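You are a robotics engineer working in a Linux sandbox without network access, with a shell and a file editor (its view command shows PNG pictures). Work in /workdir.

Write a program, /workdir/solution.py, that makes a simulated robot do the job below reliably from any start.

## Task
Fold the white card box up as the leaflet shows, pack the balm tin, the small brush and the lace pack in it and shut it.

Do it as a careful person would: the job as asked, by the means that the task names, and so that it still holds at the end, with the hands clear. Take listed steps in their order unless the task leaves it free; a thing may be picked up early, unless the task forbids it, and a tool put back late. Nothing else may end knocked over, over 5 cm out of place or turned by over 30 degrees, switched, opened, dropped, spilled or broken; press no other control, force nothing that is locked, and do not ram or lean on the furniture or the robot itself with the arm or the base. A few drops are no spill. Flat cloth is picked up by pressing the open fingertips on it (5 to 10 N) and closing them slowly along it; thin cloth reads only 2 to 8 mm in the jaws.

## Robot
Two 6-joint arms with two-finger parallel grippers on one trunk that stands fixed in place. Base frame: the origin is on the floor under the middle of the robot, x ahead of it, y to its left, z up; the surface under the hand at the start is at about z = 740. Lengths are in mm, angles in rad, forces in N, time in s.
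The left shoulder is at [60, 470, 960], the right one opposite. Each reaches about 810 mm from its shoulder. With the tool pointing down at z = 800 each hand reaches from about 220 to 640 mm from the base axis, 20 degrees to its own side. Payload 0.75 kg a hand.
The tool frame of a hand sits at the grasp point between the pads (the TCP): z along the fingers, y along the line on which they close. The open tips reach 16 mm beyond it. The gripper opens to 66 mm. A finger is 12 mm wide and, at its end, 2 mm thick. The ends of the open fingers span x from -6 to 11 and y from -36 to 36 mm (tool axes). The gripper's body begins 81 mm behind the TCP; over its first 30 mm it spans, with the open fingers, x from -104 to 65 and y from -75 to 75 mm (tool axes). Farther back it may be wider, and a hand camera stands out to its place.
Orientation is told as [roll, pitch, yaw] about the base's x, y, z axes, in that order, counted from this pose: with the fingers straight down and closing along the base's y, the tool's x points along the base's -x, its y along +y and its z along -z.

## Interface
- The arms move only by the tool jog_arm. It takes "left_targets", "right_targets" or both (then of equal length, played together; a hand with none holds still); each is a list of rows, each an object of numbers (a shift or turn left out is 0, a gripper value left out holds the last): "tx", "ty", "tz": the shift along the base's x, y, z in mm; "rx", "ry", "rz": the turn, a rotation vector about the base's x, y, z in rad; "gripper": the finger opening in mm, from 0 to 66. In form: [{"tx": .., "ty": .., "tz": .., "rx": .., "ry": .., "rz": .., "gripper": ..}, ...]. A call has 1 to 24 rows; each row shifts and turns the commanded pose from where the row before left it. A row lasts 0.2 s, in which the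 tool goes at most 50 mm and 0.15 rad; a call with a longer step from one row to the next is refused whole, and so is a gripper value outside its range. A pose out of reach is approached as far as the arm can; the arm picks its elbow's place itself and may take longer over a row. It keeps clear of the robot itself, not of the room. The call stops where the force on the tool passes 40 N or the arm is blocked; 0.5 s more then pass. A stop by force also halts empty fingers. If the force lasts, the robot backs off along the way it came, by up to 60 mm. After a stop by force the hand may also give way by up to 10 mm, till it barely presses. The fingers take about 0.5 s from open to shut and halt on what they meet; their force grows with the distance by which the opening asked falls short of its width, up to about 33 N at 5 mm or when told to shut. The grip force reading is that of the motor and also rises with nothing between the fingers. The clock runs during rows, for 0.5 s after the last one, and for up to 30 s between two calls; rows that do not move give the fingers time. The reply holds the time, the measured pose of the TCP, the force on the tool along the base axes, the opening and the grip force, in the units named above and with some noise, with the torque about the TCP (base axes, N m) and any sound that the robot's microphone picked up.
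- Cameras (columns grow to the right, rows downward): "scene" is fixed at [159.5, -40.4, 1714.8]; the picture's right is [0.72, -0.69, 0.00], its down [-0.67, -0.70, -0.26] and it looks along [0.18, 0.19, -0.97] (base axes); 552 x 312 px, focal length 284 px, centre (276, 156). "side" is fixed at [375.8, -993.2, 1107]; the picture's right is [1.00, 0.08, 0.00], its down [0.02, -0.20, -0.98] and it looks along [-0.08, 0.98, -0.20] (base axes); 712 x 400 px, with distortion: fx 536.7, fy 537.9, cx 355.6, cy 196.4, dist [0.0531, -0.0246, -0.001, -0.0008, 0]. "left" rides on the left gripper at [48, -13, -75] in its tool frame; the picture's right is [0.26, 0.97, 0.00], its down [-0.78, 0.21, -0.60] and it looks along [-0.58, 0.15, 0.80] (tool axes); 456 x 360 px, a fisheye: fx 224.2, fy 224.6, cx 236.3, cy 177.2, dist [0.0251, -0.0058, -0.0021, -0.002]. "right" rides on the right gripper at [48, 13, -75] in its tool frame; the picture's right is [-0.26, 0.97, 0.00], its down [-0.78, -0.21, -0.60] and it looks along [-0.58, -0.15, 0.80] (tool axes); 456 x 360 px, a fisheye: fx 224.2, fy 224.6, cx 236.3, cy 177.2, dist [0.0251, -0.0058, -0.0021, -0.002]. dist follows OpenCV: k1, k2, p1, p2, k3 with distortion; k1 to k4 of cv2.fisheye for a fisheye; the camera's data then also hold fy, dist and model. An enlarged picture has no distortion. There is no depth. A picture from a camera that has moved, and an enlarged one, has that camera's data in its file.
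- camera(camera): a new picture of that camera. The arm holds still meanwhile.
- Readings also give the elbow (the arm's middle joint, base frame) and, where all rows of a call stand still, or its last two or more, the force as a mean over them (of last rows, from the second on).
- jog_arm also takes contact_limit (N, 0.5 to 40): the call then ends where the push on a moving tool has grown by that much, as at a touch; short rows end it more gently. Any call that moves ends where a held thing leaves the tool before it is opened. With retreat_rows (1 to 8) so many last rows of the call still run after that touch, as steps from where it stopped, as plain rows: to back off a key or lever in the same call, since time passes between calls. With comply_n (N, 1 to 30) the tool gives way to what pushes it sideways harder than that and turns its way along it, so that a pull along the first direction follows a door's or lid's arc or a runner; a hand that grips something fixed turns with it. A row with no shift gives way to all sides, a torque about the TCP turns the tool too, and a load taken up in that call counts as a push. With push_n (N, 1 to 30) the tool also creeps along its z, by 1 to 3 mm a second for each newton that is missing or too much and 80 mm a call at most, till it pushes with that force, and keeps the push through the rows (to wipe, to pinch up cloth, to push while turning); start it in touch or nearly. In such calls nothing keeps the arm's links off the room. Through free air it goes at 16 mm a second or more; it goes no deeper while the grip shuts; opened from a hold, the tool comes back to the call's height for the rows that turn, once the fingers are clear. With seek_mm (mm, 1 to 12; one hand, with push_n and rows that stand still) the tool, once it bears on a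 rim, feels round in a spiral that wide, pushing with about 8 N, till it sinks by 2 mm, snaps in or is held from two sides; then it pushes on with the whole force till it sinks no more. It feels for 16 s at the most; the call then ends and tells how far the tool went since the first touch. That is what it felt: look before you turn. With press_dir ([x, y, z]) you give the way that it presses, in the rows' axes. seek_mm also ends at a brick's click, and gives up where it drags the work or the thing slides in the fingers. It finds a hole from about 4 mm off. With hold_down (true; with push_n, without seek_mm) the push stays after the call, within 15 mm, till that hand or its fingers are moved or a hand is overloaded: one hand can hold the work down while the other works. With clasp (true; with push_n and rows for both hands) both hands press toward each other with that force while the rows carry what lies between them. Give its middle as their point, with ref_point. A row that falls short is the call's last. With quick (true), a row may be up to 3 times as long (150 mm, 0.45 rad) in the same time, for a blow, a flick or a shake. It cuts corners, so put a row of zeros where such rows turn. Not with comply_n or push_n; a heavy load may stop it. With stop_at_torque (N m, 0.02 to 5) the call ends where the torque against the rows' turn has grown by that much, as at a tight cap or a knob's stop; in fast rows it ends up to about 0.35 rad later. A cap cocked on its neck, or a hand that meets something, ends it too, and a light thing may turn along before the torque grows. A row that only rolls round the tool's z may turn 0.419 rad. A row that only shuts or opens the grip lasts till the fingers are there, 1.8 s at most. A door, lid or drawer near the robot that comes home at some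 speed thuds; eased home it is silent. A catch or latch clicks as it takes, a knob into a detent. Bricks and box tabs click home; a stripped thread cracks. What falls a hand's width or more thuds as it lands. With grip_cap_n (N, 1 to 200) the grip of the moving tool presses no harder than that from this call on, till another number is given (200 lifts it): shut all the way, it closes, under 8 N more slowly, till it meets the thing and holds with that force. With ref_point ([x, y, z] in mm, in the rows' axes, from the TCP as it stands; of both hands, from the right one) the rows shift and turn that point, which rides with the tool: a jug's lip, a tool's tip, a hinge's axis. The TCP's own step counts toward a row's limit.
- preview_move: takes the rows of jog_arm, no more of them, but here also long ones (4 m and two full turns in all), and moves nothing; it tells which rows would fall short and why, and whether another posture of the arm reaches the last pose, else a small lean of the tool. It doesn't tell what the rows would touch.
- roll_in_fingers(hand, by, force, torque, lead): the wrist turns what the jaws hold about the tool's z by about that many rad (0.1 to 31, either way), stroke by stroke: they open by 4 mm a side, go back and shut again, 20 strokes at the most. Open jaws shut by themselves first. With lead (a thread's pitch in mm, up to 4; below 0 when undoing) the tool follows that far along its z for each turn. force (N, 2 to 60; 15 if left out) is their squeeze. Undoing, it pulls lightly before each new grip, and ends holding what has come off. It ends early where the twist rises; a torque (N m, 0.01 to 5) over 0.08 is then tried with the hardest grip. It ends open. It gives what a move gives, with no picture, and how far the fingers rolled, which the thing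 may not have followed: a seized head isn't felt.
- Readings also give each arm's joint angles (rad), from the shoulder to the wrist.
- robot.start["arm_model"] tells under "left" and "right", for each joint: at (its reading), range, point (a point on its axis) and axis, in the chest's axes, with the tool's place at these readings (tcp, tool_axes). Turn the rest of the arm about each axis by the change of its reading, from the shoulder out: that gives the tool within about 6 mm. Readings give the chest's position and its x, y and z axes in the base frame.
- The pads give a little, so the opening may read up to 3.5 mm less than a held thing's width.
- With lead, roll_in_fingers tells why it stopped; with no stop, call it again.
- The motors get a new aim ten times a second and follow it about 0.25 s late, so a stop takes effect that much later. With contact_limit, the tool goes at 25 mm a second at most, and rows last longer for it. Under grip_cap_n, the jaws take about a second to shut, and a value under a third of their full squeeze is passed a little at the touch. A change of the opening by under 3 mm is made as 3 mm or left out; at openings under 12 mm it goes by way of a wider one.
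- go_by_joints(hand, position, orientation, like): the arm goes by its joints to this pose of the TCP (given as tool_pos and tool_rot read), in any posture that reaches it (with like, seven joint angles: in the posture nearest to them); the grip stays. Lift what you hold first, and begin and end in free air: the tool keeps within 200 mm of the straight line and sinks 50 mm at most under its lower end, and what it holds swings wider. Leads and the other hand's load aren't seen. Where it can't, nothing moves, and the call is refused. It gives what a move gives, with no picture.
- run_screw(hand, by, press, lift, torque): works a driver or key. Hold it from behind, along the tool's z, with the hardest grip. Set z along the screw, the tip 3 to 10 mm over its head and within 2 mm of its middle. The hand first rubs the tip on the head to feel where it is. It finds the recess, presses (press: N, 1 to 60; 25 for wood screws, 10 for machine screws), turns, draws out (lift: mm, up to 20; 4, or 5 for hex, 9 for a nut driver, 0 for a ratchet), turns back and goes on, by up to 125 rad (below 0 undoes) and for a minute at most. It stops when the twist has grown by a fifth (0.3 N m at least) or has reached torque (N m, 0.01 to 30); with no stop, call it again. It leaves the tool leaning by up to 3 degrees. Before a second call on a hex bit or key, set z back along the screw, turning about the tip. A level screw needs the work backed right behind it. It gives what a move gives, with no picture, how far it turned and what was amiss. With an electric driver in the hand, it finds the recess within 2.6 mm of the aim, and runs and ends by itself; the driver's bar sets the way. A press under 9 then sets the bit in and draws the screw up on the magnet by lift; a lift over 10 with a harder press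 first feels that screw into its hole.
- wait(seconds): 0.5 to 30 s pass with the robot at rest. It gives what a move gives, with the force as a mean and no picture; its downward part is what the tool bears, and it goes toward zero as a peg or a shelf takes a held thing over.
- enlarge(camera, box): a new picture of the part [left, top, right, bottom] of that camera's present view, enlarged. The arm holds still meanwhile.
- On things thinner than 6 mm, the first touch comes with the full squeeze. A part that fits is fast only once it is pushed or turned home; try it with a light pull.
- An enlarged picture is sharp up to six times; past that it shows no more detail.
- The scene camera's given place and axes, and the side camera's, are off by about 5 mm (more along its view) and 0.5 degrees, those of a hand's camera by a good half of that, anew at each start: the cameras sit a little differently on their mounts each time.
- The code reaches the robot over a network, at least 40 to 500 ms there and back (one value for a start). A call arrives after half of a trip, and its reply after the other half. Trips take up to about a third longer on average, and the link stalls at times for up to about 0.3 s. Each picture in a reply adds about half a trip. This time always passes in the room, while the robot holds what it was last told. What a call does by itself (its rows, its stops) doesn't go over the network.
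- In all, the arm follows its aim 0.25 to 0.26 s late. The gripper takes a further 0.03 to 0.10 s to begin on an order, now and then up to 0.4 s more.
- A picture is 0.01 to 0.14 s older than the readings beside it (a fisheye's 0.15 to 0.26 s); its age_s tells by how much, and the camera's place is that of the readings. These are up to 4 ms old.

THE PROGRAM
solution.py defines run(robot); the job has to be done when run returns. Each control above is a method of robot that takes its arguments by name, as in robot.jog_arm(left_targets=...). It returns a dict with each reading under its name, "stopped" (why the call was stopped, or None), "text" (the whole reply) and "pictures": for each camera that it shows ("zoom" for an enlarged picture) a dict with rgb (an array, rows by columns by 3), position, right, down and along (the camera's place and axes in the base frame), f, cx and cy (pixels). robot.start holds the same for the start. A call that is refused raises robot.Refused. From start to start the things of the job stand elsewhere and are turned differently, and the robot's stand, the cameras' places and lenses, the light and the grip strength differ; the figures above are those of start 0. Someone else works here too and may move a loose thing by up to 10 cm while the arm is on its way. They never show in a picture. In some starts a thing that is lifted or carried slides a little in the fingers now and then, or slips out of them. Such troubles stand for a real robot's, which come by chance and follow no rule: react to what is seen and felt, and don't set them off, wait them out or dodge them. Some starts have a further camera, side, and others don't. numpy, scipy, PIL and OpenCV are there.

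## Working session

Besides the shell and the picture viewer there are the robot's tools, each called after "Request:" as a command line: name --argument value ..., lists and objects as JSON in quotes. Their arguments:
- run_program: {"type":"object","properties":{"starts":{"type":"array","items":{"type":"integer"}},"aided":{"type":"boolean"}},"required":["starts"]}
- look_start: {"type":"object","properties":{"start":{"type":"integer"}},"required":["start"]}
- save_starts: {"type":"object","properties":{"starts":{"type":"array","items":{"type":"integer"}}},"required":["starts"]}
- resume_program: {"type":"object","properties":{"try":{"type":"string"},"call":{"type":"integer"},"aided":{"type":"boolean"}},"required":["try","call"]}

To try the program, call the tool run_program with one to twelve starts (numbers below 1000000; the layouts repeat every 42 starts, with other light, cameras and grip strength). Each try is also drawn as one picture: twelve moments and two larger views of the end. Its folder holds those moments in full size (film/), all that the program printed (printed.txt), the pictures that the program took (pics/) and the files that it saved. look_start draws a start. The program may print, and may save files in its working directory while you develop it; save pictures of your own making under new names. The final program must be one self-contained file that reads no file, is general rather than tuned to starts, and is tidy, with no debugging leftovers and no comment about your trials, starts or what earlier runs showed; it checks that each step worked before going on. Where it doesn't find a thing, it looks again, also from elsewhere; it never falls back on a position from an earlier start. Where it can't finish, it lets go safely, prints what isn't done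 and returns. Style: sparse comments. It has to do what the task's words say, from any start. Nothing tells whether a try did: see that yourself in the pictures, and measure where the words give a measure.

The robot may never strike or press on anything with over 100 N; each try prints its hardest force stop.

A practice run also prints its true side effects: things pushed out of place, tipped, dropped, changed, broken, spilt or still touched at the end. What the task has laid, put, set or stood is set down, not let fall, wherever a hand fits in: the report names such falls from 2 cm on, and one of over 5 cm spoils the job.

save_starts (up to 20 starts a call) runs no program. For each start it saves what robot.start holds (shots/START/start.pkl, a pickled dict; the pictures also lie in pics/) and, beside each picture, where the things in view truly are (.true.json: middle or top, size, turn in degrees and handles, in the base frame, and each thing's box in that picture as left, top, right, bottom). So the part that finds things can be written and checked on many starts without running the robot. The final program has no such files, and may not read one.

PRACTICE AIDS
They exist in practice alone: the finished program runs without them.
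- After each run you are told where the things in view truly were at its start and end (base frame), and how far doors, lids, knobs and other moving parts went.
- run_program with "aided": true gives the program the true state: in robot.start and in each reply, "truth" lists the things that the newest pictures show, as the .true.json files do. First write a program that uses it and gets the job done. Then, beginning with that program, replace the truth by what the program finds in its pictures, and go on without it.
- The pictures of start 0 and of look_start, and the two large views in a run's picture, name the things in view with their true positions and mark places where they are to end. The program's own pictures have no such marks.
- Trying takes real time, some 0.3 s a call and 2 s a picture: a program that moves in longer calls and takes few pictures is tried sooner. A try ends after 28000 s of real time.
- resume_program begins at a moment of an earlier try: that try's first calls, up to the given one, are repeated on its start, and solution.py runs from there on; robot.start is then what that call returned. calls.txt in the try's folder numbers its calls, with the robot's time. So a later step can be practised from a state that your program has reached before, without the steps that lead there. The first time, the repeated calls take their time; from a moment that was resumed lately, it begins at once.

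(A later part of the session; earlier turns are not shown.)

Request:
run_program --starts '[0,2,3,6,7,9,12,15,16,17,18,19]' --aided true

```text
start 0: the program crashed; ended at 85 s after 59 calls; force stops 0; side effects: none; picture: runs/046_start0/film.png
truly, at the start (base frame, mm): white card box middle [341.0, 210.0, 741.0], turned -23.0 degrees; balm tin middle [292.0, -71.0, 750.0], turned 72.0 degrees; white card box inside top [341.0, 211.0, 743.0], turned -23.0 degrees; small brush middle [418.0, -101.0, 750.0], turned -133.0 degrees; lace pack middle [518.0, 9.0, 749.0], turned 121.0 degrees; white card box back wall middle [379.0, 298.0, 741.0], turned to -0.0 degrees (shut 90.0, open 0.0); white card box lid middle [414.0, 382.0, 741.0], turned to -0.0 degrees (shut 90.0, open 0.0); white card box right lid wing middle [513.0, 343.0, 741.0], turned to 0.0 degrees (shut 90.0, open 0.0); white card box right back ear middle [485.0, 252.0, 741.0], turned to 0.0 degrees (shut 90.0, open 0.0); white card box lid flap middle [448.0, 462.0, 741.0], turned to 0.0 degrees (shut 90.0, open 0.0); box leaflet middle [677.0, 257.0, 873.0], turned -88.0 degrees; white card box left lid wing middle [319.0, 426.0, 741.0], turned to 0.0 degrees (shut 90.0, open 0.0); white card box right side middle [447.0, 164.0, 741.0], turned to 0.0 degrees (shut 90.0, open 0.0); white card box left back ear middle [272.0, 344.0, 741.0], turned to 0.0 degrees (shut 90.0, open 0.0); white card box inner wall middle [281.0, 71.0, 741.0], turned to -0.0 degrees (shut 90.0, open 0.0); white card box left side middle [234.0, 256.0, 741.0], turned to 0.0 degrees (shut 90.0, open 0.0)
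truly, at the end (base frame, mm): white card box middle [341.0, 210.0, 741.0], turned -23.0 degrees; balm tin middle [292.0, -71.0, 750.0], turned 72.0 degrees; white card box inside top [341.0, 211.0, 743.0], turned -23.0 degrees; small brush middle [418.0, -101.0, 750.0], turned -133.0 degrees; lace pack middle [518.0, 9.0, 749.0], turned 121.0 degrees; white cream jar middle [395.0, -355.0, 760.0], turned -90.0 degrees; brown cream jar middle [320.0, -355.0, 760.0], turned -90.0 degrees; black cream dauber middle [395.0, -285.0, 769.0], turned -90.0 degrees; blue cream dauber middle [320.0, -285.0, 769.0], turned -90.0 degrees; black cream jar middle [470.0, -355.0, 760.0], turned -90.0 degrees; white card box left lid wing middle [319.0, 426.0, 741.0], turned to 0.0 degrees (shut 90.0, open 0.0); white cream dauber middle [470.0, -285.0, 769.0], turned -90.0 degrees; white card box lid flap middle [448.0, 462.0, 741.0], turned to 0.0 degrees (shut 90.0, open 0.0); white card box lid middle [414.0, 382.0, 741.0], turned to -0.0 degrees (shut 90.0, open 0.0); white card box left back ear middle [272.0, 344.0, 741.0], turned to 0.0 degrees (shut 90.0, open 0.0); blue cream jar middle [545.0, -355.0, 760.0], turned -90.0 degrees
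truly, parts that move: white card box back wall turns from 90 (shut) to 0 (open) degrees: -0 at the start, -0 to -0 on the way, -0 at the end; white card box lid turns from 90 (shut) to 0 (open) degrees: -0 at the start, -0 to -0 on the way, -0 at the end; white card box right lid wing turns from 90 (shut) to 0 (open) degrees: 0 at the start, 0 to 0 on the way, 0 at the end; white card box right back ear turns from 90 (shut) to 0 (open) degrees: 0 at the start, 0 to 0 on the way, 0 at the end; white card box lid flap turns from 90 (shut) to 0 (open) degrees: 0 at the start, 0 to 0 on the way, 0 at the end; white card box left lid wing turns from 90 (shut) to 0 (open) degrees: 0 at the start, 0 to 0 on the way, 0 at the end; white card box right side turns from 90 (shut) to 0 (open) degrees: 0 at the start, 0 to 0 on the way, 0 at the end; white card box left back ear turns from 90 (shut) to 0 (open) degrees: 0 at the start, 0 to 0 on the way, 0 at the end
Traceback (most recent call last):
  File "solution.py", line 822, in run
    mark('cal'); save()
    ~~~~^^^^^^^
  File "solution.py", line 796, in mark
    pickle.dump(dict(job=DEV['job'],call=n,true=TRUE,start=DEV['spy'].start),open(f'mark_{tag}.pkl','wb'))
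    ~~~~~~~~~~~^^^^^^^^^^^^^^^^^^^^^^^^^^^^^^^^^^^^^^^^^^^^^^^^^^^^^^^^^^^^^^^^^^^^^^^^^^^^^^^^^^^^^^^^^^^
_pickle.PicklingError: Can't pickle <class '<run_path>.Cell'>: import of module '<run_path>' failed

start 2: the program crashed; ended at 88 s after 55 calls; force stops 0; side effects: none; picture: runs/046_start2/film.png
truly, at the start (base frame, mm): white card box middle [346.0, 146.0, 741.0], turned -12.0 degrees; balm tin middle [515.0, -39.0, 750.0], turned 98.0 degrees; white card box inside top [346.0, 147.0, 743.0], turned -12.0 degrees; small brush middle [373.0, -131.0, 750.0], turned 59.0 degrees; lace pack middle [507.0, -147.0, 749.0], turned -116.0 degrees; white card box right side middle [459.0, 121.0, 741.0], turned to 0.0 degrees (shut 90.0, open 0.0); white card box back wall middle [367.0, 240.0, 741.0], turned to -0.0 degrees (shut 90.0, open 0.0); white card box right back ear middle [480.0, 214.0, 741.0], turned to 0.0 degrees (shut 90.0, open 0.0); white card box front wall middle [325.0, 52.0, 741.0], turned to -0.0 degrees (shut 90.0, open 0.0); white card box right front ear middle [438.0, 25.0, 741.0], turned to -0.0 degrees (shut 90.0, open 0.0); white card box wall top middle [319.0, 24.0, 741.0], turned to -0.0 degrees (shut 90.0, open 0.0); white card box left side middle [233.0, 171.0, 741.0], turned to 0.0 degrees (shut 90.0, open 0.0); white card box left back ear middle [253.0, 264.0, 741.0], turned to 0.0 degrees (shut 90.0, open 0.0); white card box lid middle [386.0, 329.0, 741.0], turned to -0.0 degrees (shut 90.0, open 0.0); white card box inner wall middle [313.0, -2.0, 741.0], turned to -0.0 degrees (shut 90.0, open 0.0); white card box right lid wing middle [490.0, 309.0, 741.0], turned to 0.0 degrees (shut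 90.0, open 0.0)
truly, at the end (base frame, mm): white card box middle [346.0, 146.0, 741.0], turned -12.0 degrees; balm tin middle [515.0, -39.0, 750.0], turned 98.0 degrees; white card box inside top [346.0, 147.0, 743.0], turned -12.0 degrees; small brush middle [373.0, -131.0, 750.0], turned 59.0 degrees; lace pack middle [507.0, -147.0, 749.0], turned -116.0 degrees; white cream jar middle [345.0, -355.0, 760.0], turned -90.0 degrees; black cream jar middle [420.0, -355.0, 760.0], turned -90.0 degrees; brown cream jar middle [270.0, -355.0, 760.0], turned -90.0 degrees; black cream dauber middle [345.0, -285.0, 769.0], turned -90.0 degrees; white cream dauber middle [420.0, -285.0, 769.0], turned -90.0 degrees; white card box lid flap middle [405.0, 413.0, 741.0], turned to 0.0 degrees (shut 90.0, open 0.0); blue cream jar middle [495.0, -355.0, 760.0], turned -90.0 degrees; blue cream dauber middle [270.0, -285.0, 769.0], turned -90.0 degrees; white card box left lid wing middle [284.0, 354.0, 741.0], turned to 0.0 degrees (shut 90.0, open 0.0); brown cream dauber middle [495.0, -285.0, 769.0], turned -90.0 degrees; white card box lid middle [386.0, 329.0, 741.0], turned to -0.0 degrees (shut 90.0, open 0.0)
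truly, parts that move: white card box right side turns from 90 (shut) to 0 (open) degrees: 0 at the start, 0 to 0 on the way, 0 at the end; white card box back wall turns from 90 (shut) to 0 (open) degrees: -0 at the start, -0 to -0 on the way, -0 at the end; white card box right back ear turns from 90 (shut) to 0 (open) degrees: 0 at the start, 0 to 0 on the way, 0 at the end; white card box front wall turns from 90 (shut) to 0 (open) degrees: -0 at the start, -0 to -0 on the way, -0 at the end; white card box right front ear turns from 90 (shut) to 0 (open) degrees: -0 at the start, -0 to -0 on the way, -0 at the end; white card box wall top turns from 90 (shut) to 0 (open) degrees: -0 at the start, -0 to -0 on the way, -0 at the end; white card box left side turns from 90 (shut) to 0 (open) degrees: 0 at the start, 0 to 0 on the way, 0 at the end; white card box left back ear turns from 90 (shut) to 0 (open) degrees: 0 at the start, 0 to 0 on the way, 0 at the end
Traceback (most recent call last):
  File "solution.py", line 822, in run
    mark('cal'); save()
    ~~~~^^^^^^^
  File "solution.py", line 796, in mark
    pickle.dump(dict(job=DEV['job'],call=n,true=TRUE,start=DEV['spy'].start),open(f'mark_{tag}.pkl','wb'))
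    ~~~~~~~~~~~^^^^^^^^^^^^^^^^^^^^^^^^^^^^^^^^^^^^^^^^^^^^^^^^^^^^^^^^^^^^^^^^^^^^^^^^^^^^^^^^^^^^^^^^^^^
_pickle.PicklingError: Can't pickle <class '<run_path>.Cell'>: import of module '<run_path>' failed

start 3: the program crashed; ended at 107 s after 59 calls; force stops 0; side effects: none; picture: runs/046_start3/film.png
truly, at the start (base frame, mm): white card box middle [316.0, 292.0, 741.0], turned 9.0 degrees; balm tin middle [581.0, 108.0, 750.0], turned 166.0 degrees; white card box inside top [316.0, 294.0, 743.0], turned 9.0 degrees; small brush middle [306.0, -41.0, 750.0], turned -138.0 degrees; lace pack middle [473.0, 85.0, 749.0], turned -113.0 degrees; white card box back wall middle [302.0, 387.0, 741.0], turned to -0.0 degrees (shut 90.0, open 0.0); white card box right back ear middle [416.0, 404.0, 741.0], turned to 0.0 degrees (shut 90.0, open 0.0); white card box lid middle [288.0, 477.0, 741.0], turned to -0.0 degrees (shut 90.0, open 0.0); white card box right lid wing middle [392.0, 496.0, 741.0], turned to 0.0 degrees (shut 90.0, open 0.0); white card box right side middle [431.0, 310.0, 741.0], turned to 0.0 degrees (shut 90.0, open 0.0); white card box left back ear middle [187.0, 369.0, 741.0], turned to 0.0 degrees (shut 90.0, open 0.0); box leaflet middle [638.0, 381.0, 873.0], turned -93.0 degrees; white card box lid flap middle [275.0, 563.0, 741.0], turned to 0.0 degrees (shut 90.0, open 0.0); white card box left lid wing middle [183.0, 464.0, 741.0], turned to 0.0 degrees (shut 90.0, open 0.0); white card box left side middle [201.0, 275.0, 741.0], turned to 0.0 degrees (shut 90.0, open 0.0); white card box front wall middle [331.0, 197.0, 741.0], turned to -0.0 degrees (shut 90.0, open 0.0)
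truly, at the end (base frame, mm): white card box middle [316.0, 292.0, 741.0], turned 9.0 degrees; balm tin middle [581.0, 108.0, 750.0], turned 166.0 degrees; white card box inside top [316.0, 294.0, 743.0], turned 9.0 degrees; small brush middle [306.0, -41.0, 750.0], turned -138.0 degrees; lace pack middle [473.0, 85.0, 749.0], turned -113.0 degrees; white card box lid middle [288.0, 477.0, 741.0], turned to -0.0 degrees (shut 90.0, open 0.0); white card box right lid wing middle [392.0, 496.0, 741.0], turned to 0.0 degrees (shut 90.0, open 0.0); white card box back wall middle [302.0, 387.0, 741.0], turned to -0.0 degrees (shut 90.0, open 0.0); white card box lid flap middle [275.0, 563.0, 741.0], turned to 0.0 degrees (shut 90.0, open 0.0); white card box right back ear middle [416.0, 404.0, 741.0], turned to 0.0 degrees (shut 90.0, open 0.0); white card box left lid wing middle [183.0, 464.0, 741.0], turned to 0.0 degrees (shut 90.0, open 0.0); white card box left back ear middle [187.0, 369.0, 741.0], turned to 0.0 degrees (shut 90.0, open 0.0); white card box right side middle [431.0, 310.0, 741.0], turned to 0.0 degrees (shut 90.0, open 0.0); box leaflet middle [638.0, 381.0, 873.0], turned -93.0 degrees; white card box left side middle [201.0, 275.0, 741.0], turned to 0.0 degrees (shut 90.0, open 0.0); white cream jar middle [345.0, -205.0, 760.0], turned -90.0 degrees
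truly, parts that move: white card box back wall turns from 90 (shut) to 0 (open) degrees: -0 at the start, -0 to -0 on the way, -0 at the end; white card box right back ear turns from 90 (shut) to 0 (open) degrees: 0 at the start, 0 to 0 on the way, 0 at the end; white card box lid turns from 90 (shut) to 0 (open) degrees: -0 at the start, -0 to -0 on the way, -0 at the end; white card box right lid wing turns from 90 (shut) to 0 (open) degrees: 0 at the start, 0 to 0 on the way, 0 at the end; white card box right side turns from 90 (shut) to 0 (open) degrees: 0 at the start, 0 to 0 on the way, 0 at the end; white card box left back ear turns from 90 (shut) to 0 (open) degrees: 0 at the start, 0 to 0 on the way, 0 at the end; white card box lid flap turns from 90 (shut) to 0 (open) degrees: 0 at the start, 0 to 0 on the way, 0 at the end; white card box left lid wing turns from 90 (shut) to 0 (open) degrees: 0 at the start, 0 to 0 on the way, 0 at the end
Traceback (most recent call last):
  File "solution.py", line 822, in run
    mark('cal'); save()
    ~~~~^^^^^^^
  File "solution.py", line 796, in mark
    pickle.dump(dict(job=DEV['job'],call=n,true=TRUE,start=DEV['spy'].start),open(f'mark_{tag}.pkl','wb'))
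    ~~~~~~~~~~~^^^^^^^^^^^^^^^^^^^^^^^^^^^^^^^^^^^^^^^^^^^^^^^^^^^^^^^^^^^^^^^^^^^^^^^^^^^^^^^^^^^^^^^^^^^
_pickle.PicklingError: Can't pickle <class '<run_path>.Cell'>: import of module '<run_path>' failed

start 6: the program crashed; ended at 105 s after 71 calls; force stops 0; side effects: none; picture: runs/046_start6/film.png
truly, at the start (base frame, mm): white card box middle [459.0, 330.0, 741.0], turned 29.0 degrees; balm tin middle [435.0, -10.0, 750.0], turned 101.0 degrees; white card box inside top [458.0, 332.0, 743.0], turned 29.0 degrees; small brush middle [556.0, 62.0, 750.0], turned -171.0 degrees; lace pack middle [609.0, -91.0, 749.0], turned -70.0 degrees; white card box back wall middle [412.0, 415.0, 741.0], turned to -0.0 degrees (shut 90.0, open 0.0); white card box front wall middle [505.0, 246.0, 741.0], turned to -0.0 degrees (shut 90.0, open 0.0); white card box right side middle [561.0, 386.0, 741.0], turned to 0.0 degrees (shut 90.0, open 0.0); blue cream dauber middle [420.0, -185.0, 769.0], turned -90.0 degrees; white card box wall top middle [518.0, 221.0, 741.0], turned to -0.0 degrees (shut 90.0, open 0.0); white card box left side middle [357.0, 275.0, 741.0], turned to 0.0 degrees (shut 90.0, open 0.0); white card box right back ear middle [514.0, 470.0, 741.0], turned to 0.0 degrees (shut 90.0, open 0.0); white card box right front ear middle [607.0, 301.0, 741.0], turned to -0.0 degrees (shut 90.0, open 0.0); white card box inner wall middle [531.0, 197.0, 741.0], turned to 0.0 degrees (shut 90.0, open 0.0); white card box left back ear middle [311.0, 359.0, 741.0], turned to 0.0 degrees (shut 90.0, open 0.0); white card box left front ear middle [404.0, 189.0, 741.0], turned to -0.0 degrees (shut 90.0, open 0.0)
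truly, at the end (base frame, mm): white card box middle [459.0, 330.0, 741.0], turned 29.0 degrees; balm tin middle [435.0, -10.0, 750.0], turned 101.0 degrees; white card box inside top [458.0, 332.0, 743.0], turned 29.0 degrees; small brush middle [556.0, 62.0, 750.0], turned -171.0 degrees; lace pack middle [609.0, -91.0, 749.0], turned -70.0 degrees; white card box lid middle [369.0, 495.0, 741.0], turned to 0.0 degrees (shut 90.0, open 0.0); white card box left lid wing middle [275.0, 447.0, 741.0], turned to 0.0 degrees (shut 90.0, open 0.0); white card box back wall middle [412.0, 415.0, 741.0], turned to -0.0 degrees (shut 90.0, open 0.0); white card box left back ear middle [311.0, 359.0, 741.0], turned to 0.0 degrees (shut 90.0, open 0.0); white card box lid flap middle [327.0, 571.0, 741.0], turned to 0.0 degrees (shut 90.0, open 0.0); brown cream jar middle [420.0, -255.0, 760.0], turned -90.0 degrees; white card box right lid wing middle [460.0, 548.0, 741.0], turned to 0.0 degrees (shut 90.0, open 0.0); white cream jar middle [495.0, -255.0, 760.0], turned -90.0 degrees; white card box right back ear middle [514.0, 470.0, 741.0], turned to 0.0 degrees (shut 90.0, open 0.0); white card box left side middle [357.0, 275.0, 741.0], turned to 0.0 degrees (shut 90.0, open 0.0); blue cream dauber middle [420.0, -185.0, 769.0], turned -90.0 degrees
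truly, parts that move: white card box back wall turns from 90 (shut) to 0 (open) degrees: -0 at the start, -0 to -0 on the way, -0 at the end; white card box front wall turns from 90 (shut) to 0 (open) degrees: -0 at the start, -0 to -0 on the way, -0 at the end; white card box right side turns from 90 (shut) to 0 (open) degrees: 0 at the start, 0 to 0 on the way, 0 at the end; white card box wall top turns from 90 (shut) to 0 (open) degrees: -0 at the start, -0 to -0 on the way, -0 at the end; white card box left side turns from 90 (shut) to 0 (open) degrees: 0 at the start, 0 to 0 on the way, 0 at the end; white card box right back ear turns from 90 (shut) to 0 (open) degrees: 0 at the start, 0 to 0 on the way, 0 at the end; white card box right front ear turns from 90 (shut) to 0 (open) degrees: -0 at the start, -0 to -0 on the way, -0 at the end; white card box inner wall turns from 90 (shut) to 0 (open) degrees: 0 at the start, 0 to 0 on the way, 0 at the end
Traceback (most recent call last):
  File "solution.py", line 822, in run
    mark('cal'); save()
    ~~~~^^^^^^^
  File "solution.py", line 796, in mark
    pickle.dump(dict(job=DEV['job'],call=n,true=TRUE,start=DEV['spy'].start),open(f'mark_{tag}.pkl','wb'))
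    ~~~~~~~~~~~^^^^^^^^^^^^^^^^^^^^^^^^^^^^^^^^^^^^^^^^^^^^^^^^^^^^^^^^^^^^^^^^^^^^^^^^^^^^^^^^^^^^^^^^^^^
_pickle.PicklingError: Can't pickle <class '<run_path>.Cell'>: import of module '<run_path>' failed

start 7: the program crashed; ended at 85 s after 53 calls; force stops 0; side effects: none; picture: runs/046_start7/film.png
truly, at the start (base frame, mm): white card box middle [449.0, 195.0, 741.0], turned 36.0 degrees; balm tin middle [445.0, -172.0, 750.0], turned 89.0 degrees; white card box inside top [448.0, 196.0, 743.0], turned 36.0 degrees; small brush middle [483.0, -71.0, 750.0], turned 123.0 degrees; lace pack middle [332.0, -185.0, 749.0], turned -142.0 degrees; white card box left side middle [356.0, 126.0, 741.0], turned to 0.0 degrees (shut 90.0, open 0.0); white card box left back ear middle [299.0, 204.0, 741.0], turned to 0.0 degrees (shut 90.0, open 0.0); white card box left front ear middle [413.0, 48.0, 741.0], turned to -0.0 degrees (shut 90.0, open 0.0); white card box back wall middle [393.0, 273.0, 741.0], turned to -0.0 degrees (shut 90.0, open 0.0); white card box left lid wing middle [252.0, 286.0, 741.0], turned to 0.0 degrees (shut 90.0, open 0.0); white card box front wall middle [506.0, 117.0, 741.0], turned to -0.0 degrees (shut 90.0, open 0.0); white card box wall top middle [523.0, 95.0, 741.0], turned to -0.0 degrees (shut 90.0, open 0.0); white card box lid middle [339.0, 346.0, 741.0], turned to -0.0 degrees (shut 90.0, open 0.0); white card box inner wall middle [539.0, 73.0, 741.0], turned to -0.0 degrees (shut 90.0, open 0.0); blue cream dauber middle [320.0, -285.0, 769.0], turned -90.0 degrees; black cream dauber middle [395.0, -285.0, 769.0], turned -90.0 degrees
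truly, at the end (base frame, mm): white card box middle [449.0, 195.0, 741.0], turned 36.0 degrees; balm tin middle [445.0, -172.0, 750.0], turned 89.0 degrees; white card box inside top [448.0, 196.0, 743.0], turned 36.0 degrees; small brush middle [483.0, -71.0, 750.0], turned 123.0 degrees; lace pack middle [332.0, -185.0, 749.0], turned -142.0 degrees; brown cream jar middle [320.0, -355.0, 760.0], turned -90.0 degrees; white cream jar middle [395.0, -355.0, 760.0], turned -90.0 degrees; white card box lid flap middle [288.0, 416.0, 741.0], turned to 0.0 degrees (shut 90.0, open 0.0); white card box right lid wing middle [422.0, 411.0, 741.0], turned to 0.0 degrees (shut 90.0, open 0.0); white card box lid middle [339.0, 346.0, 741.0], turned to -0.0 degrees (shut 90.0, open 0.0); black cream jar middle [470.0, -355.0, 760.0], turned -90.0 degrees; blue cream dauber middle [320.0, -285.0, 769.0], turned -90.0 degrees; black cream dauber middle [395.0, -285.0, 769.0], turned -90.0 degrees; white cream dauber middle [470.0, -285.0, 769.0], turned -90.0 degrees; white card box right back ear middle [486.0, 341.0, 741.0], turned to 0.0 degrees (shut 90.0, open 0.0); blue cream jar middle [545.0, -355.0, 760.0], turned -90.0 degrees
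truly, parts that move: white card box left side turns from 90 (shut) to 0 (open) degrees: 0 at the start, 0 to 0 on the way, 0 at the end; white card box left back ear turns from 90 (shut) to 0 (open) degrees: 0 at the start, 0 to 0 on the way, 0 at the end; white card box left front ear turns from 90 (shut) to 0 (open) degrees: -0 at the start, -0 to -0 on the way, -0 at the end; white card box back wall turns from 90 (shut) to 0 (open) degrees: -0 at the start, -0 to -0 on the way, -0 at the end; white card box left lid wing turns from 90 (shut) to 0 (open) degrees: 0 at the start, 0 to 0 on the way, 0 at the end; white card box front wall turns from 90 (shut) to 0 (open) degrees: -0 at the start, -0 to -0 on the way, -0 at the end; white card box wall top turns from 90 (shut) to 0 (open) degrees: -0 at the start, -0 to -0 on the way, -0 at the end; white card box lid turns from 90 (shut) to 0 (open) degrees: -0 at the start, -0 to -0 on the way, -0 at the end
Traceback (most recent call last):
  File "solution.py", line 822, in run
    mark('cal'); save()
    ~~~~^^^^^^^
  File "solution.py", line 796, in mark
    pickle.dump(dict(job=DEV['job'],call=n,true=TRUE,start=DEV['spy'].start),open(f'mark_{tag}.pkl','wb'))
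    ~~~~~~~~~~~^^^^^^^^^^^^^^^^^^^^^^^^^^^^^^^^^^^^^^^^^^^^^^^^^^^^^^^^^^^^^^^^^^^^^^^^^^^^^^^^^^^^^^^^^^^
_pickle.PicklingError: Can't pickle <class '<run_path>.Cell'>: import of module '<run_path>' failed

start 9: the program crashed; ended at 98 s after 58 calls; force stops 0; side effects: none; picture: runs/046_start9/film.png
truly, at the start (base frame, mm): white card box middle [471.0, 230.0, 741.0], turned 15.0 degrees; balm tin middle [405.0, -40.0, 750.0], turned 173.0 degrees; white card box inside top [471.0, 232.0, 743.0], turned 15.0 degrees; small brush middle [304.0, 63.0, 750.0], turned -100.0 degrees; lace pack middle [547.0, -58.0, 749.0], turned -156.0 degrees; white card box back wall middle [447.0, 323.0, 741.0], turned to -0.0 degrees (shut 90.0, open 0.0); white card box left back ear middle [335.0, 293.0, 741.0], turned to 0.0 degrees (shut 90.0, open 0.0); white card box left side middle [359.0, 200.0, 741.0], turned to 0.0 degrees (shut 90.0, open 0.0); white card box lid middle [423.0, 411.0, 741.0], turned to -0.0 degrees (shut 90.0, open 0.0); white card box left lid wing middle [321.0, 387.0, 741.0], turned to 0.0 degrees (shut 90.0, open 0.0); white card box right back ear middle [559.0, 352.0, 741.0], turned to 0.0 degrees (shut 90.0, open 0.0); white card box front wall middle [496.0, 137.0, 741.0], turned to -0.0 degrees (shut 90.0, open 0.0); white card box left front ear middle [384.0, 106.0, 741.0], turned to -0.0 degrees (shut 90.0, open 0.0); white card box right side middle [584.0, 260.0, 741.0], turned to 0.0 degrees (shut 90.0, open 0.0); white card box right lid wing middle [525.0, 441.0, 741.0], turned to 0.0 degrees (shut 90.0, open 0.0); white card box wall top middle [503.0, 110.0, 741.0], turned to -0.0 degrees (shut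 90.0, open 0.0)
truly, at the end (base frame, mm): white card box middle [471.0, 230.0, 741.0], turned 15.0 degrees; balm tin middle [405.0, -40.0, 750.0], turned 173.0 degrees; white card box inside top [471.0, 232.0, 743.0], turned 15.0 degrees; small brush middle [304.0, 63.0, 750.0], turned -100.0 degrees; lace pack middle [547.0, -58.0, 749.0], turned -156.0 degrees; brown cream jar middle [320.0, -355.0, 760.0], turned -90.0 degrees; white card box lid flap middle [401.0, 495.0, 741.0], turned to 0.0 degrees (shut 90.0, open 0.0); white card box left lid wing middle [321.0, 387.0, 741.0], turned to 0.0 degrees (shut 90.0, open 0.0); white cream jar middle [395.0, -355.0, 760.0], turned -90.0 degrees; white card box lid middle [423.0, 411.0, 741.0], turned to -0.0 degrees (shut 90.0, open 0.0); black cream jar middle [470.0, -355.0, 760.0], turned -90.0 degrees; blue cream dauber middle [320.0, -285.0, 769.0], turned -90.0 degrees; black cream dauber middle [395.0, -285.0, 769.0], turned -90.0 degrees; white card box left back ear middle [335.0, 293.0, 741.0], turned to 0.0 degrees (shut 90.0, open 0.0); white card box back wall middle [447.0, 323.0, 741.0], turned to -0.0 degrees (shut 90.0, open 0.0); white card box right lid wing middle [525.0, 441.0, 741.0], turned to 0.0 degrees (shut 90.0, open 0.0)
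truly, parts that move: white card box back wall turns from 90 (shut) to 0 (open) degrees: -0 at the start, -0 to -0 on the way, -0 at the end; white card box left back ear turns from 90 (shut) to 0 (open) degrees: 0 at the start, 0 to 0 on the way, 0 at the end; white card box left side turns from 90 (shut) to 0 (open) degrees: 0 at the start, 0 to 0 on the way, 0 at the end; white card box lid turns from 90 (shut) to 0 (open) degrees: -0 at the start, -0 to -0 on the way, -0 at the end; white card box left lid wing turns from 90 (shut) to 0 (open) degrees: 0 at the start, 0 to 0 on the way, 0 at the end; white card box right back ear turns from 90 (shut) to 0 (open) degrees: 0 at the start, 0 to 0 on the way, 0 at the end; white card box front wall turns from 90 (shut) to 0 (open) degrees: -0 at the start, -0 to -0 on the way, -0 at the end; white card box left front ear turns from 90 (shut) to 0 (open) degrees: -0 at the start, -0 to -0 on the way, -0 at the end
Traceback (most recent call last):
  File "solution.py", line 822, in run
    mark('cal'); save()
    ~~~~^^^^^^^
  File "solution.py", line 796, in mark
    pickle.dump(dict(job=DEV['job'],call=n,true=TRUE,start=DEV['spy'].start),open(f'mark_{tag}.pkl','wb'))
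    ~~~~~~~~~~~^^^^^^^^^^^^^^^^^^^^^^^^^^^^^^^^^^^^^^^^^^^^^^^^^^^^^^^^^^^^^^^^^^^^^^^^^^^^^^^^^^^^^^^^^^^
_pickle.PicklingError: Can't pickle <class '<run_path>.Cell'>: import of module '<run_path>' failed

start 12: the program crashed; ended at 75 s after 53 calls; force stops 0; side effects: none; picture: runs/046_start12/film.png
truly, at the start (base frame, mm): white card box middle [392.0, 300.0, 741.0], turned -7.0 degrees; balm tin middle [303.0, -1.0, 750.0], turned -113.0 degrees; white card box inside top [392.0, 302.0, 743.0], turned -7.0 degrees; small brush middle [383.0, -189.0, 750.0], turned -138.0 degrees; lace pack middle [504.0, -46.0, 749.0], turned 39.0 degrees; white card box back wall middle [404.0, 395.0, 741.0], turned to -0.0 degrees (shut 90.0, open 0.0); white card box left side middle [277.0, 313.0, 741.0], turned to 0.0 degrees (shut 90.0, open 0.0); white card box left back ear middle [288.0, 409.0, 741.0], turned to 0.0 degrees (shut 90.0, open 0.0); white card box front wall middle [381.0, 204.0, 741.0], turned to -0.0 degrees (shut 90.0, open 0.0); white card box right side middle [508.0, 286.0, 741.0], turned to 0.0 degrees (shut 90.0, open 0.0); white card box right back ear middle [519.0, 381.0, 741.0], turned to 0.0 degrees (shut 90.0, open 0.0); white card box wall top middle [378.0, 177.0, 741.0], turned to -0.0 degrees (shut 90.0, open 0.0); white card box lid middle [414.0, 486.0, 741.0], turned to 0.0 degrees (shut 90.0, open 0.0); white card box left front ear middle [266.0, 217.0, 741.0], turned to -0.0 degrees (shut 90.0, open 0.0); white card box inner wall middle [374.0, 149.0, 741.0], turned to 0.0 degrees (shut 90.0, open 0.0); white card box right front ear middle [496.0, 189.0, 741.0], turned to -0.0 degrees (shut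 90.0, open 0.0)
truly, at the end (base frame, mm): white card box middle [392.0, 300.0, 741.0], turned -7.0 degrees; balm tin middle [303.0, -1.0, 750.0], turned -113.0 degrees; white card box inside top [392.0, 302.0, 743.0], turned -7.0 degrees; small brush middle [383.0, -189.0, 750.0], turned -138.0 degrees; lace pack middle [504.0, -46.0, 749.0], turned 39.0 degrees; white card box left lid wing middle [310.0, 501.0, 741.0], turned to 0.0 degrees (shut 90.0, open 0.0); brown cream jar middle [320.0, -355.0, 760.0], turned -90.0 degrees; white card box left back ear middle [288.0, 409.0, 741.0], turned to 0.0 degrees (shut 90.0, open 0.0); white cream jar middle [395.0, -355.0, 760.0], turned -90.0 degrees; white card box lid middle [414.0, 486.0, 741.0], turned to 0.0 degrees (shut 90.0, open 0.0); white card box back wall middle [404.0, 395.0, 741.0], turned to -0.0 degrees (shut 90.0, open 0.0); white card box lid flap middle [424.0, 572.0, 741.0], turned to 0.0 degrees (shut 90.0, open 0.0); blue cream dauber middle [320.0, -285.0, 769.0], turned -90.0 degrees; black cream jar middle [470.0, -355.0, 760.0], turned -90.0 degrees; white card box left side middle [277.0, 313.0, 741.0], turned to 0.0 degrees (shut 90.0, open 0.0); black cream dauber middle [395.0, -285.0, 769.0], turned -90.0 degrees
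truly, parts that move: white card box back wall turns from 90 (shut) to 0 (open) degrees: -0 at the start, -0 to -0 on the way, -0 at the end; white card box left side turns from 90 (shut) to 0 (open) degrees: 0 at the start, 0 to 0 on the way, 0 at the end; white card box left back ear turns from 90 (shut) to 0 (open) degrees: 0 at the start, 0 to 0 on the way, 0 at the end; white card box front wall turns from 90 (shut) to 0 (open) degrees: -0 at the start, -0 to -0 on the way, -0 at the end; white card box right side turns from 90 (shut) to 0 (open) degrees: 0 at the start, 0 to 0 on the way, 0 at the end; white card box right back ear turns from 90 (shut) to 0 (open) degrees: 0 at the start, 0 to 0 on the way, 0 at the end; white card box wall top turns from 90 (shut) to 0 (open) degrees: -0 at the start, -0 to -0 on the way, -0 at the end; white card box lid turns from 90 (shut) to 0 (open) degrees: 0 at the start, 0 to 0 on the way, 0 at the end
Traceback (most recent call last):
  File "solution.py", line 822, in run
    mark('cal'); save()
    ~~~~^^^^^^^
  File "solution.py", line 796, in mark
    pickle.dump(dict(job=DEV['job'],call=n,true=TRUE,start=DEV['spy'].start),open(f'mark_{tag}.pkl','wb'))
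    ~~~~~~~~~~~^^^^^^^^^^^^^^^^^^^^^^^^^^^^^^^^^^^^^^^^^^^^^^^^^^^^^^^^^^^^^^^^^^^^^^^^^^^^^^^^^^^^^^^^^^^
_pickle.PicklingError: Can't pickle <class '<run_path>.Cell'>: import of module '<run_path>' failed

start 15: the program crashed; ended at 83 s after 53 calls; force stops 0; side effects: none; picture: runs/046_start15/film.png
truly, at the start (base frame, mm): white card box middle [483.0, 199.0, 741.0], turned 0.0 degrees; balm tin middle [421.0, -41.0, 750.0], turned 120.0 degrees; white card box inside top [483.0, 200.0, 743.0], turned 0.0 degrees; small brush middle [523.0, -121.0, 750.0], turned -177.0 degrees; lace pack middle [348.0, 9.0, 749.0], turned -96.0 degrees; white card box left side middle [367.0, 198.0, 741.0], turned to 0.0 degrees (shut 90.0, open 0.0); white card box left front ear middle [367.0, 101.0, 741.0], turned to -0.0 degrees (shut 90.0, open 0.0); white card box left back ear middle [367.0, 294.0, 741.0], turned to 0.0 degrees (shut 90.0, open 0.0); white card box front wall middle [483.0, 102.0, 741.0], turned to -0.0 degrees (shut 90.0, open 0.0); white card box wall top middle [483.0, 74.0, 741.0], turned to -0.0 degrees (shut 90.0, open 0.0); white card box back wall middle [483.0, 295.0, 741.0], turned to -0.0 degrees (shut 90.0, open 0.0); white card box inner wall middle [483.0, 47.0, 741.0], turned to -0.0 degrees (shut 90.0, open 0.0); white card box left lid wing middle [377.0, 389.0, 741.0], turned to 0.0 degrees (shut 90.0, open 0.0); white card box right side middle [599.0, 199.0, 741.0], turned to 0.0 degrees (shut 90.0, open 0.0); white card box lid middle [483.0, 386.0, 741.0], turned to -0.0 degrees (shut 90.0, open 0.0); white card box right front ear middle [599.0, 101.0, 741.0], turned to -0.0 degrees (shut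 90.0, open 0.0)
truly, at the end (base frame, mm): white card box middle [483.0, 199.0, 741.0], turned 0.0 degrees; balm tin middle [421.0, -41.0, 750.0], turned 120.0 degrees; white card box inside top [483.0, 200.0, 743.0], turned 0.0 degrees; small brush middle [523.0, -121.0, 750.0], turned -177.0 degrees; lace pack middle [348.0, 9.0, 749.0], turned -96.0 degrees; blue cream dauber middle [420.0, -285.0, 769.0], turned -90.0 degrees; brown cream jar middle [420.0, -355.0, 760.0], turned -90.0 degrees; black cream dauber middle [495.0, -285.0, 769.0], turned -90.0 degrees; white card box left lid wing middle [377.0, 389.0, 741.0], turned to 0.0 degrees (shut 90.0, open 0.0); white cream jar middle [495.0, -355.0, 760.0], turned -90.0 degrees; white card box lid flap middle [482.0, 472.0, 741.0], turned to 0.0 degrees (shut 90.0, open 0.0); white cream dauber middle [570.0, -285.0, 769.0], turned -90.0 degrees; white card box lid middle [483.0, 386.0, 741.0], turned to -0.0 degrees (shut 90.0, open 0.0); white card box left back ear middle [367.0, 294.0, 741.0], turned to 0.0 degrees (shut 90.0, open 0.0); black cream jar middle [570.0, -355.0, 760.0], turned -90.0 degrees; white card box back wall middle [483.0, 295.0, 741.0], turned to -0.0 degrees (shut 90.0, open 0.0)
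truly, parts that move: white card box left side turns from 90 (shut) to 0 (open) degrees: 0 at the start, 0 to 0 on the way, 0 at the end; white card box left front ear turns from 90 (shut) to 0 (open) degrees: -0 at the start, -0 to -0 on the way, -0 at the end; white card box left back ear turns from 90 (shut) to 0 (open) degrees: 0 at the start, 0 to 0 on the way, 0 at the end; white card box front wall turns from 90 (shut) to 0 (open) degrees: -0 at the start, -0 to -0 on the way, -0 at the end; white card box wall top turns from 90 (shut) to 0 (open) degrees: -0 at the start, -0 to -0 on the way, -0 at the end; white card box back wall turns from 90 (shut) to 0 (open) degrees: -0 at the start, -0 to -0 on the way, -0 at the end; white card box inner wall turns from 90 (shut) to 0 (open) degrees: -0 at the start, -0 to -0 on the way, -0 at the end; white card box left lid wing turns from 90 (shut) to 0 (open) degrees: 0 at the start, 0 to 0 on the way, 0 at the end
Traceback (most recent call last):
  File "solution.py", line 822, in run
    mark('cal'); save()
    ~~~~^^^^^^^
  File "solution.py", line 796, in mark
    pickle.dump(dict(job=DEV['job'],call=n,true=TRUE,start=DEV['spy'].start),open(f'mark_{tag}.pkl','wb'))
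    ~~~~~~~~~~~^^^^^^^^^^^^^^^^^^^^^^^^^^^^^^^^^^^^^^^^^^^^^^^^^^^^^^^^^^^^^^^^^^^^^^^^^^^^^^^^^^^^^^^^^^^
_pickle.PicklingError: Can't pickle <class '<run_path>.Cell'>: import of module '<run_path>' failed

start 16: the program crashed; ended at 84 s after 56 calls; force stops 1, the hardest at 40 N; side effects: none; picture: runs/046_start16/film.png
truly, at the start (base frame, mm): white card box middle [516.0, 266.0, 741.0], turned 1.0 degrees; balm tin middle [385.0, 54.0, 750.0], turned -173.0 degrees; white card box inside top [516.0, 267.0, 743.0], turned 1.0 degrees; small brush middle [316.0, -48.0, 750.0], turned 57.0 degrees; lace pack middle [592.0, 28.0, 749.0], turned 28.0 degrees; blue cream dauber middle [370.0, -235.0, 769.0], turned -90.0 degrees; black cream dauber middle [445.0, -235.0, 769.0], turned -90.0 degrees; white card box left front ear middle [401.0, 167.0, 741.0], turned to -0.0 degrees (shut 90.0, open 0.0); white card box inner wall middle [517.0, 114.0, 741.0], turned to -0.0 degrees (shut 90.0, open 0.0); white card box left side middle [400.0, 265.0, 741.0], turned to 0.0 degrees (shut 90.0, open 0.0); white card box wall top middle [517.0, 141.0, 741.0], turned to -0.0 degrees (shut 90.0, open 0.0); white cream dauber middle [520.0, -235.0, 769.0], turned -90.0 degrees; white card box front wall middle [517.0, 169.0, 741.0], turned to -0.0 degrees (shut 90.0, open 0.0); brown cream jar middle [370.0, -305.0, 760.0], turned -90.0 degrees; white card box left back ear middle [399.0, 360.0, 741.0], turned to 0.0 degrees (shut 90.0, open 0.0); white cream jar middle [445.0, -305.0, 760.0], turned -90.0 degrees
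truly, at the end (base frame, mm): white card box middle [516.0, 266.0, 741.0], turned 1.0 degrees; balm tin middle [385.0, 54.0, 750.0], turned -173.0 degrees; white card box inside top [516.0, 267.0, 743.0], turned 1.0 degrees; small brush middle [316.0, -48.0, 750.0], turned 57.0 degrees; lace pack middle [592.0, 28.0, 749.0], turned 28.0 degrees; white card box left lid wing middle [409.0, 455.0, 741.0], turned to 0.0 degrees (shut 90.0, open 0.0); white card box left back ear middle [399.0, 360.0, 741.0], turned to 0.0 degrees (shut 90.0, open 0.0); brown cream jar middle [370.0, -305.0, 760.0], turned -90.0 degrees; white cream jar middle [445.0, -305.0, 760.0], turned -90.0 degrees; white card box lid middle [514.0, 453.0, 741.0], turned to -0.0 degrees (shut 90.0, open 0.0); white card box lid flap middle [514.0, 539.0, 741.0], turned to 0.0 degrees (shut 90.0, open 0.0); blue cream dauber middle [370.0, -235.0, 769.0], turned -90.0 degrees; white card box left side middle [400.0, 265.0, 741.0], turned to 0.0 degrees (shut 90.0, open 0.0); white card box back wall middle [515.0, 362.0, 741.0], turned to -0.0 degrees (shut 90.0, open 0.0); black cream jar middle [520.0, -305.0, 760.0], turned -90.0 degrees; black cream dauber middle [445.0, -235.0, 769.0], turned -90.0 degrees
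truly, parts that move: white card box left front ear turns from 90 (shut) to 0 (open) degrees: -0 at the start, -0 to -0 on the way, -0 at the end; white card box inner wall turns from 90 (shut) to 0 (open) degrees: -0 at the start, -0 to -0 on the way, -0 at the end; white card box left side turns from 90 (shut) to 0 (open) degrees: 0 at the start, 0 to 0 on the way, 0 at the end; white card box wall top turns from 90 (shut) to 0 (open) degrees: -0 at the start, -0 to -0 on the way, -0 at the end; white card box front wall turns from 90 (shut) to 0 (open) degrees: -0 at the start, -0 to -0 on the way, -0 at the end; white card box left back ear turns from 90 (shut) to 0 (open) degrees: 0 at the start, 0 to 0 on the way, 0 at the end; white card box left lid wing turns from 90 (shut) to 0 (open) degrees: 0 at the start, 0 to 0 on the way, 0 at the end; white card box lid turns from 90 (shut) to 0 (open) degrees: -0 at the start, -0 to -0 on the way, -0 at the end
Traceback (most recent call last):
  File "solution.py", line 822, in run
    mark('cal'); save()
    ~~~~^^^^^^^
  File "solution.py", line 796, in mark
    pickle.dump(dict(job=DEV['job'],call=n,true=TRUE,start=DEV['spy'].start),open(f'mark_{tag}.pkl','wb'))
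    ~~~~~~~~~~~^^^^^^^^^^^^^^^^^^^^^^^^^^^^^^^^^^^^^^^^^^^^^^^^^^^^^^^^^^^^^^^^^^^^^^^^^^^^^^^^^^^^^^^^^^^
_pickle.PicklingError: Can't pickle <class '<run_path>.Cell'>: import of module '<run_path>' failed

start 17: the program crashed; ended at 90 s after 59 calls; force stops 0; side effects: none; picture: runs/046_start17/film.png
truly, at the start (base frame, mm): white card box middle [423.0, 257.0, 741.0], turned 28.0 degrees; balm tin middle [301.0, -36.0, 750.0], turned -87.0 degrees; white card box inside top [423.0, 258.0, 743.0], turned 28.0 degrees; small brush middle [490.0, -35.0, 750.0], turned -26.0 degrees; lace pack middle [605.0, 41.0, 749.0], turned 139.0 degrees; white card box left side middle [321.0, 202.0, 741.0], turned to 0.0 degrees (shut 90.0, open 0.0); blue cream dauber middle [370.0, -235.0, 769.0], turned -90.0 degrees; white card box left front ear middle [368.0, 116.0, 741.0], turned to -0.0 degrees (shut 90.0, open 0.0); white card box left back ear middle [276.0, 286.0, 741.0], turned to 0.0 degrees (shut 90.0, open 0.0); black cream dauber middle [445.0, -235.0, 769.0], turned -90.0 degrees; white card box front wall middle [469.0, 172.0, 741.0], turned to -0.0 degrees (shut 90.0, open 0.0); white card box wall top middle [482.0, 148.0, 741.0], turned to 0.0 degrees (shut 90.0, open 0.0); white card box back wall middle [378.0, 342.0, 741.0], turned to -0.0 degrees (shut 90.0, open 0.0); white card box inner wall middle [495.0, 123.0, 741.0], turned to 0.0 degrees (shut 90.0, open 0.0); brown cream jar middle [370.0, -305.0, 760.0], turned -90.0 degrees; white card box left lid wing middle [240.0, 374.0, 741.0], turned to 0.0 degrees (shut 90.0, open 0.0)
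truly, at the end (base frame, mm): white card box middle [423.0, 257.0, 741.0], turned 28.0 degrees; balm tin middle [301.0, -36.0, 750.0], turned -87.0 degrees; white card box inside top [423.0, 258.0, 743.0], turned 28.0 degrees; small brush middle [490.0, -35.0, 750.0], turned -26.0 degrees; lace pack middle [605.0, 41.0, 749.0], turned 139.0 degrees; white card box lid flap middle [294.0, 498.0, 741.0], turned to 0.0 degrees (shut 90.0, open 0.0); white card box lid middle [335.0, 422.0, 741.0], turned to 0.0 degrees (shut 90.0, open 0.0); white card box right lid wing middle [426.0, 474.0, 741.0], turned to 0.0 degrees (shut 90.0, open 0.0); white card box left lid wing middle [240.0, 374.0, 741.0], turned to 0.0 degrees (shut 90.0, open 0.0); white card box back wall middle [378.0, 342.0, 741.0], turned to -0.0 degrees (shut 90.0, open 0.0); brown cream jar middle [370.0, -305.0, 760.0], turned -90.0 degrees; white card box right back ear middle [480.0, 396.0, 741.0], turned to 0.0 degrees (shut 90.0, open 0.0); white cream jar middle [445.0, -305.0, 760.0], turned -90.0 degrees; white card box left back ear middle [276.0, 286.0, 741.0], turned to 0.0 degrees (shut 90.0, open 0.0); blue cream dauber middle [370.0, -235.0, 769.0], turned -90.0 degrees; black cream jar middle [520.0, -305.0, 760.0], turned -90.0 degrees
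truly, parts that move: white card box left side turns from 90 (shut) to 0 (open) degrees: 0 at the start, 0 to 0 on the way, 0 at the end; white card box left front ear turns from 90 (shut) to 0 (open) degrees: -0 at the start, -0 to -0 on the way, -0 at the end; white card box left back ear turns from 90 (shut) to 0 (open) degrees: 0 at the start, 0 to 0 on the way, 0 at the end; white card box front wall turns from 90 (shut) to 0 (open) degrees: -0 at the start, -0 to -0 on the way, -0 at the end; white card box wall top turns from 90 (shut) to 0 (open) degrees: 0 at the start, 0 to 0 on the way, 0 at the end; white card box back wall turns from 90 (shut) to 0 (open) degrees: -0 at the start, -0 to -0 on the way, -0 at the end; white card box inner wall turns from 90 (shut) to 0 (open) degrees: 0 at the start, 0 to 0 on the way, 0 at the end; white card box left lid wing turns from 90 (shut) to 0 (open) degrees: 0 at the start, 0 to 0 on the way, 0 at the end
Traceback (most recent call last):
  File "solution.py", line 822, in run
    mark('cal'); save()
    ~~~~^^^^^^^
  File "solution.py", line 796, in mark
    pickle.dump(dict(job=DEV['job'],call=n,true=TRUE,start=DEV['spy'].start),open(f'mark_{tag}.pkl','wb'))
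    ~~~~~~~~~~~^^^^^^^^^^^^^^^^^^^^^^^^^^^^^^^^^^^^^^^^^^^^^^^^^^^^^^^^^^^^^^^^^^^^^^^^^^^^^^^^^^^^^^^^^^^
_pickle.PicklingError: Can't pickle <class '<run_path>.Cell'>: import of module '<run_path>' failed

start 18: the program crashed; ended at 81 s after 52 calls; force stops 0; side effects: none; picture: runs/046_start18/film.png
truly, at the start (base frame, mm): white card box middle [349.0, 212.0, 741.0], turned -16.0 degrees; balm tin middle [337.0, -216.0, 750.0], turned -45.0 degrees; white card box inside top [349.0, 214.0, 743.0], turned -16.0 degrees; small brush middle [417.0, -40.0, 750.0], turned -135.0 degrees; lace pack middle [291.0, -45.0, 749.0], turned -10.0 degrees; white card box back wall middle [375.0, 305.0, 741.0], turned to -0.0 degrees (shut 90.0, open 0.0); white card box right back ear middle [487.0, 273.0, 741.0], turned to 0.0 degrees (shut 90.0, open 0.0); white card box right lid wing middle [502.0, 366.0, 741.0], turned to 0.0 degrees (shut 90.0, open 0.0); white card box lid middle [400.0, 392.0, 741.0], turned to -0.0 degrees (shut 90.0, open 0.0); white card box right side middle [461.0, 180.0, 741.0], turned to 0.0 degrees (shut 90.0, open 0.0); white card box lid flap middle [423.0, 475.0, 741.0], turned to 0.0 degrees (shut 90.0, open 0.0); white card box left lid wing middle [299.0, 424.0, 741.0], turned to 0.0 degrees (shut 90.0, open 0.0); white card box left back ear middle [263.0, 335.0, 741.0], turned to 0.0 degrees (shut 90.0, open 0.0); white card box left side middle [237.0, 243.0, 741.0], turned to 0.0 degrees (shut 90.0, open 0.0); white card box front wall middle [323.0, 119.0, 741.0], turned to -0.0 degrees (shut 90.0, open 0.0); white card box right front ear middle [434.0, 87.0, 741.0], turned to -0.0 degrees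 (shut 90.0, open 0.0)
truly, at the end (base frame, mm): white card box middle [349.0, 212.0, 741.0], turned -16.0 degrees; balm tin middle [337.0, -216.0, 750.0], turned -45.0 degrees; white card box inside top [349.0, 214.0, 743.0], turned -16.0 degrees; small brush middle [417.0, -40.0, 750.0], turned -135.0 degrees; lace pack middle [291.0, -45.0, 749.0], turned -10.0 degrees; brown cream jar middle [320.0, -355.0, 760.0], turned -90.0 degrees; white card box left lid wing middle [299.0, 424.0, 741.0], turned to 0.0 degrees (shut 90.0, open 0.0); white cream jar middle [395.0, -355.0, 760.0], turned -90.0 degrees; white card box lid flap middle [423.0, 475.0, 741.0], turned to 0.0 degrees (shut 90.0, open 0.0); white card box lid middle [400.0, 392.0, 741.0], turned to -0.0 degrees (shut 90.0, open 0.0); black cream jar middle [470.0, -355.0, 760.0], turned -90.0 degrees; blue cream dauber middle [320.0, -285.0, 769.0], turned -90.0 degrees; black cream dauber middle [395.0, -285.0, 769.0], turned -90.0 degrees; white card box left back ear middle [263.0, 335.0, 741.0], turned to 0.0 degrees (shut 90.0, open 0.0); white card box back wall middle [375.0, 305.0, 741.0], turned to -0.0 degrees (shut 90.0, open 0.0); white card box right lid wing middle [502.0, 366.0, 741.0], turned to 0.0 degrees (shut 90.0, open 0.0)
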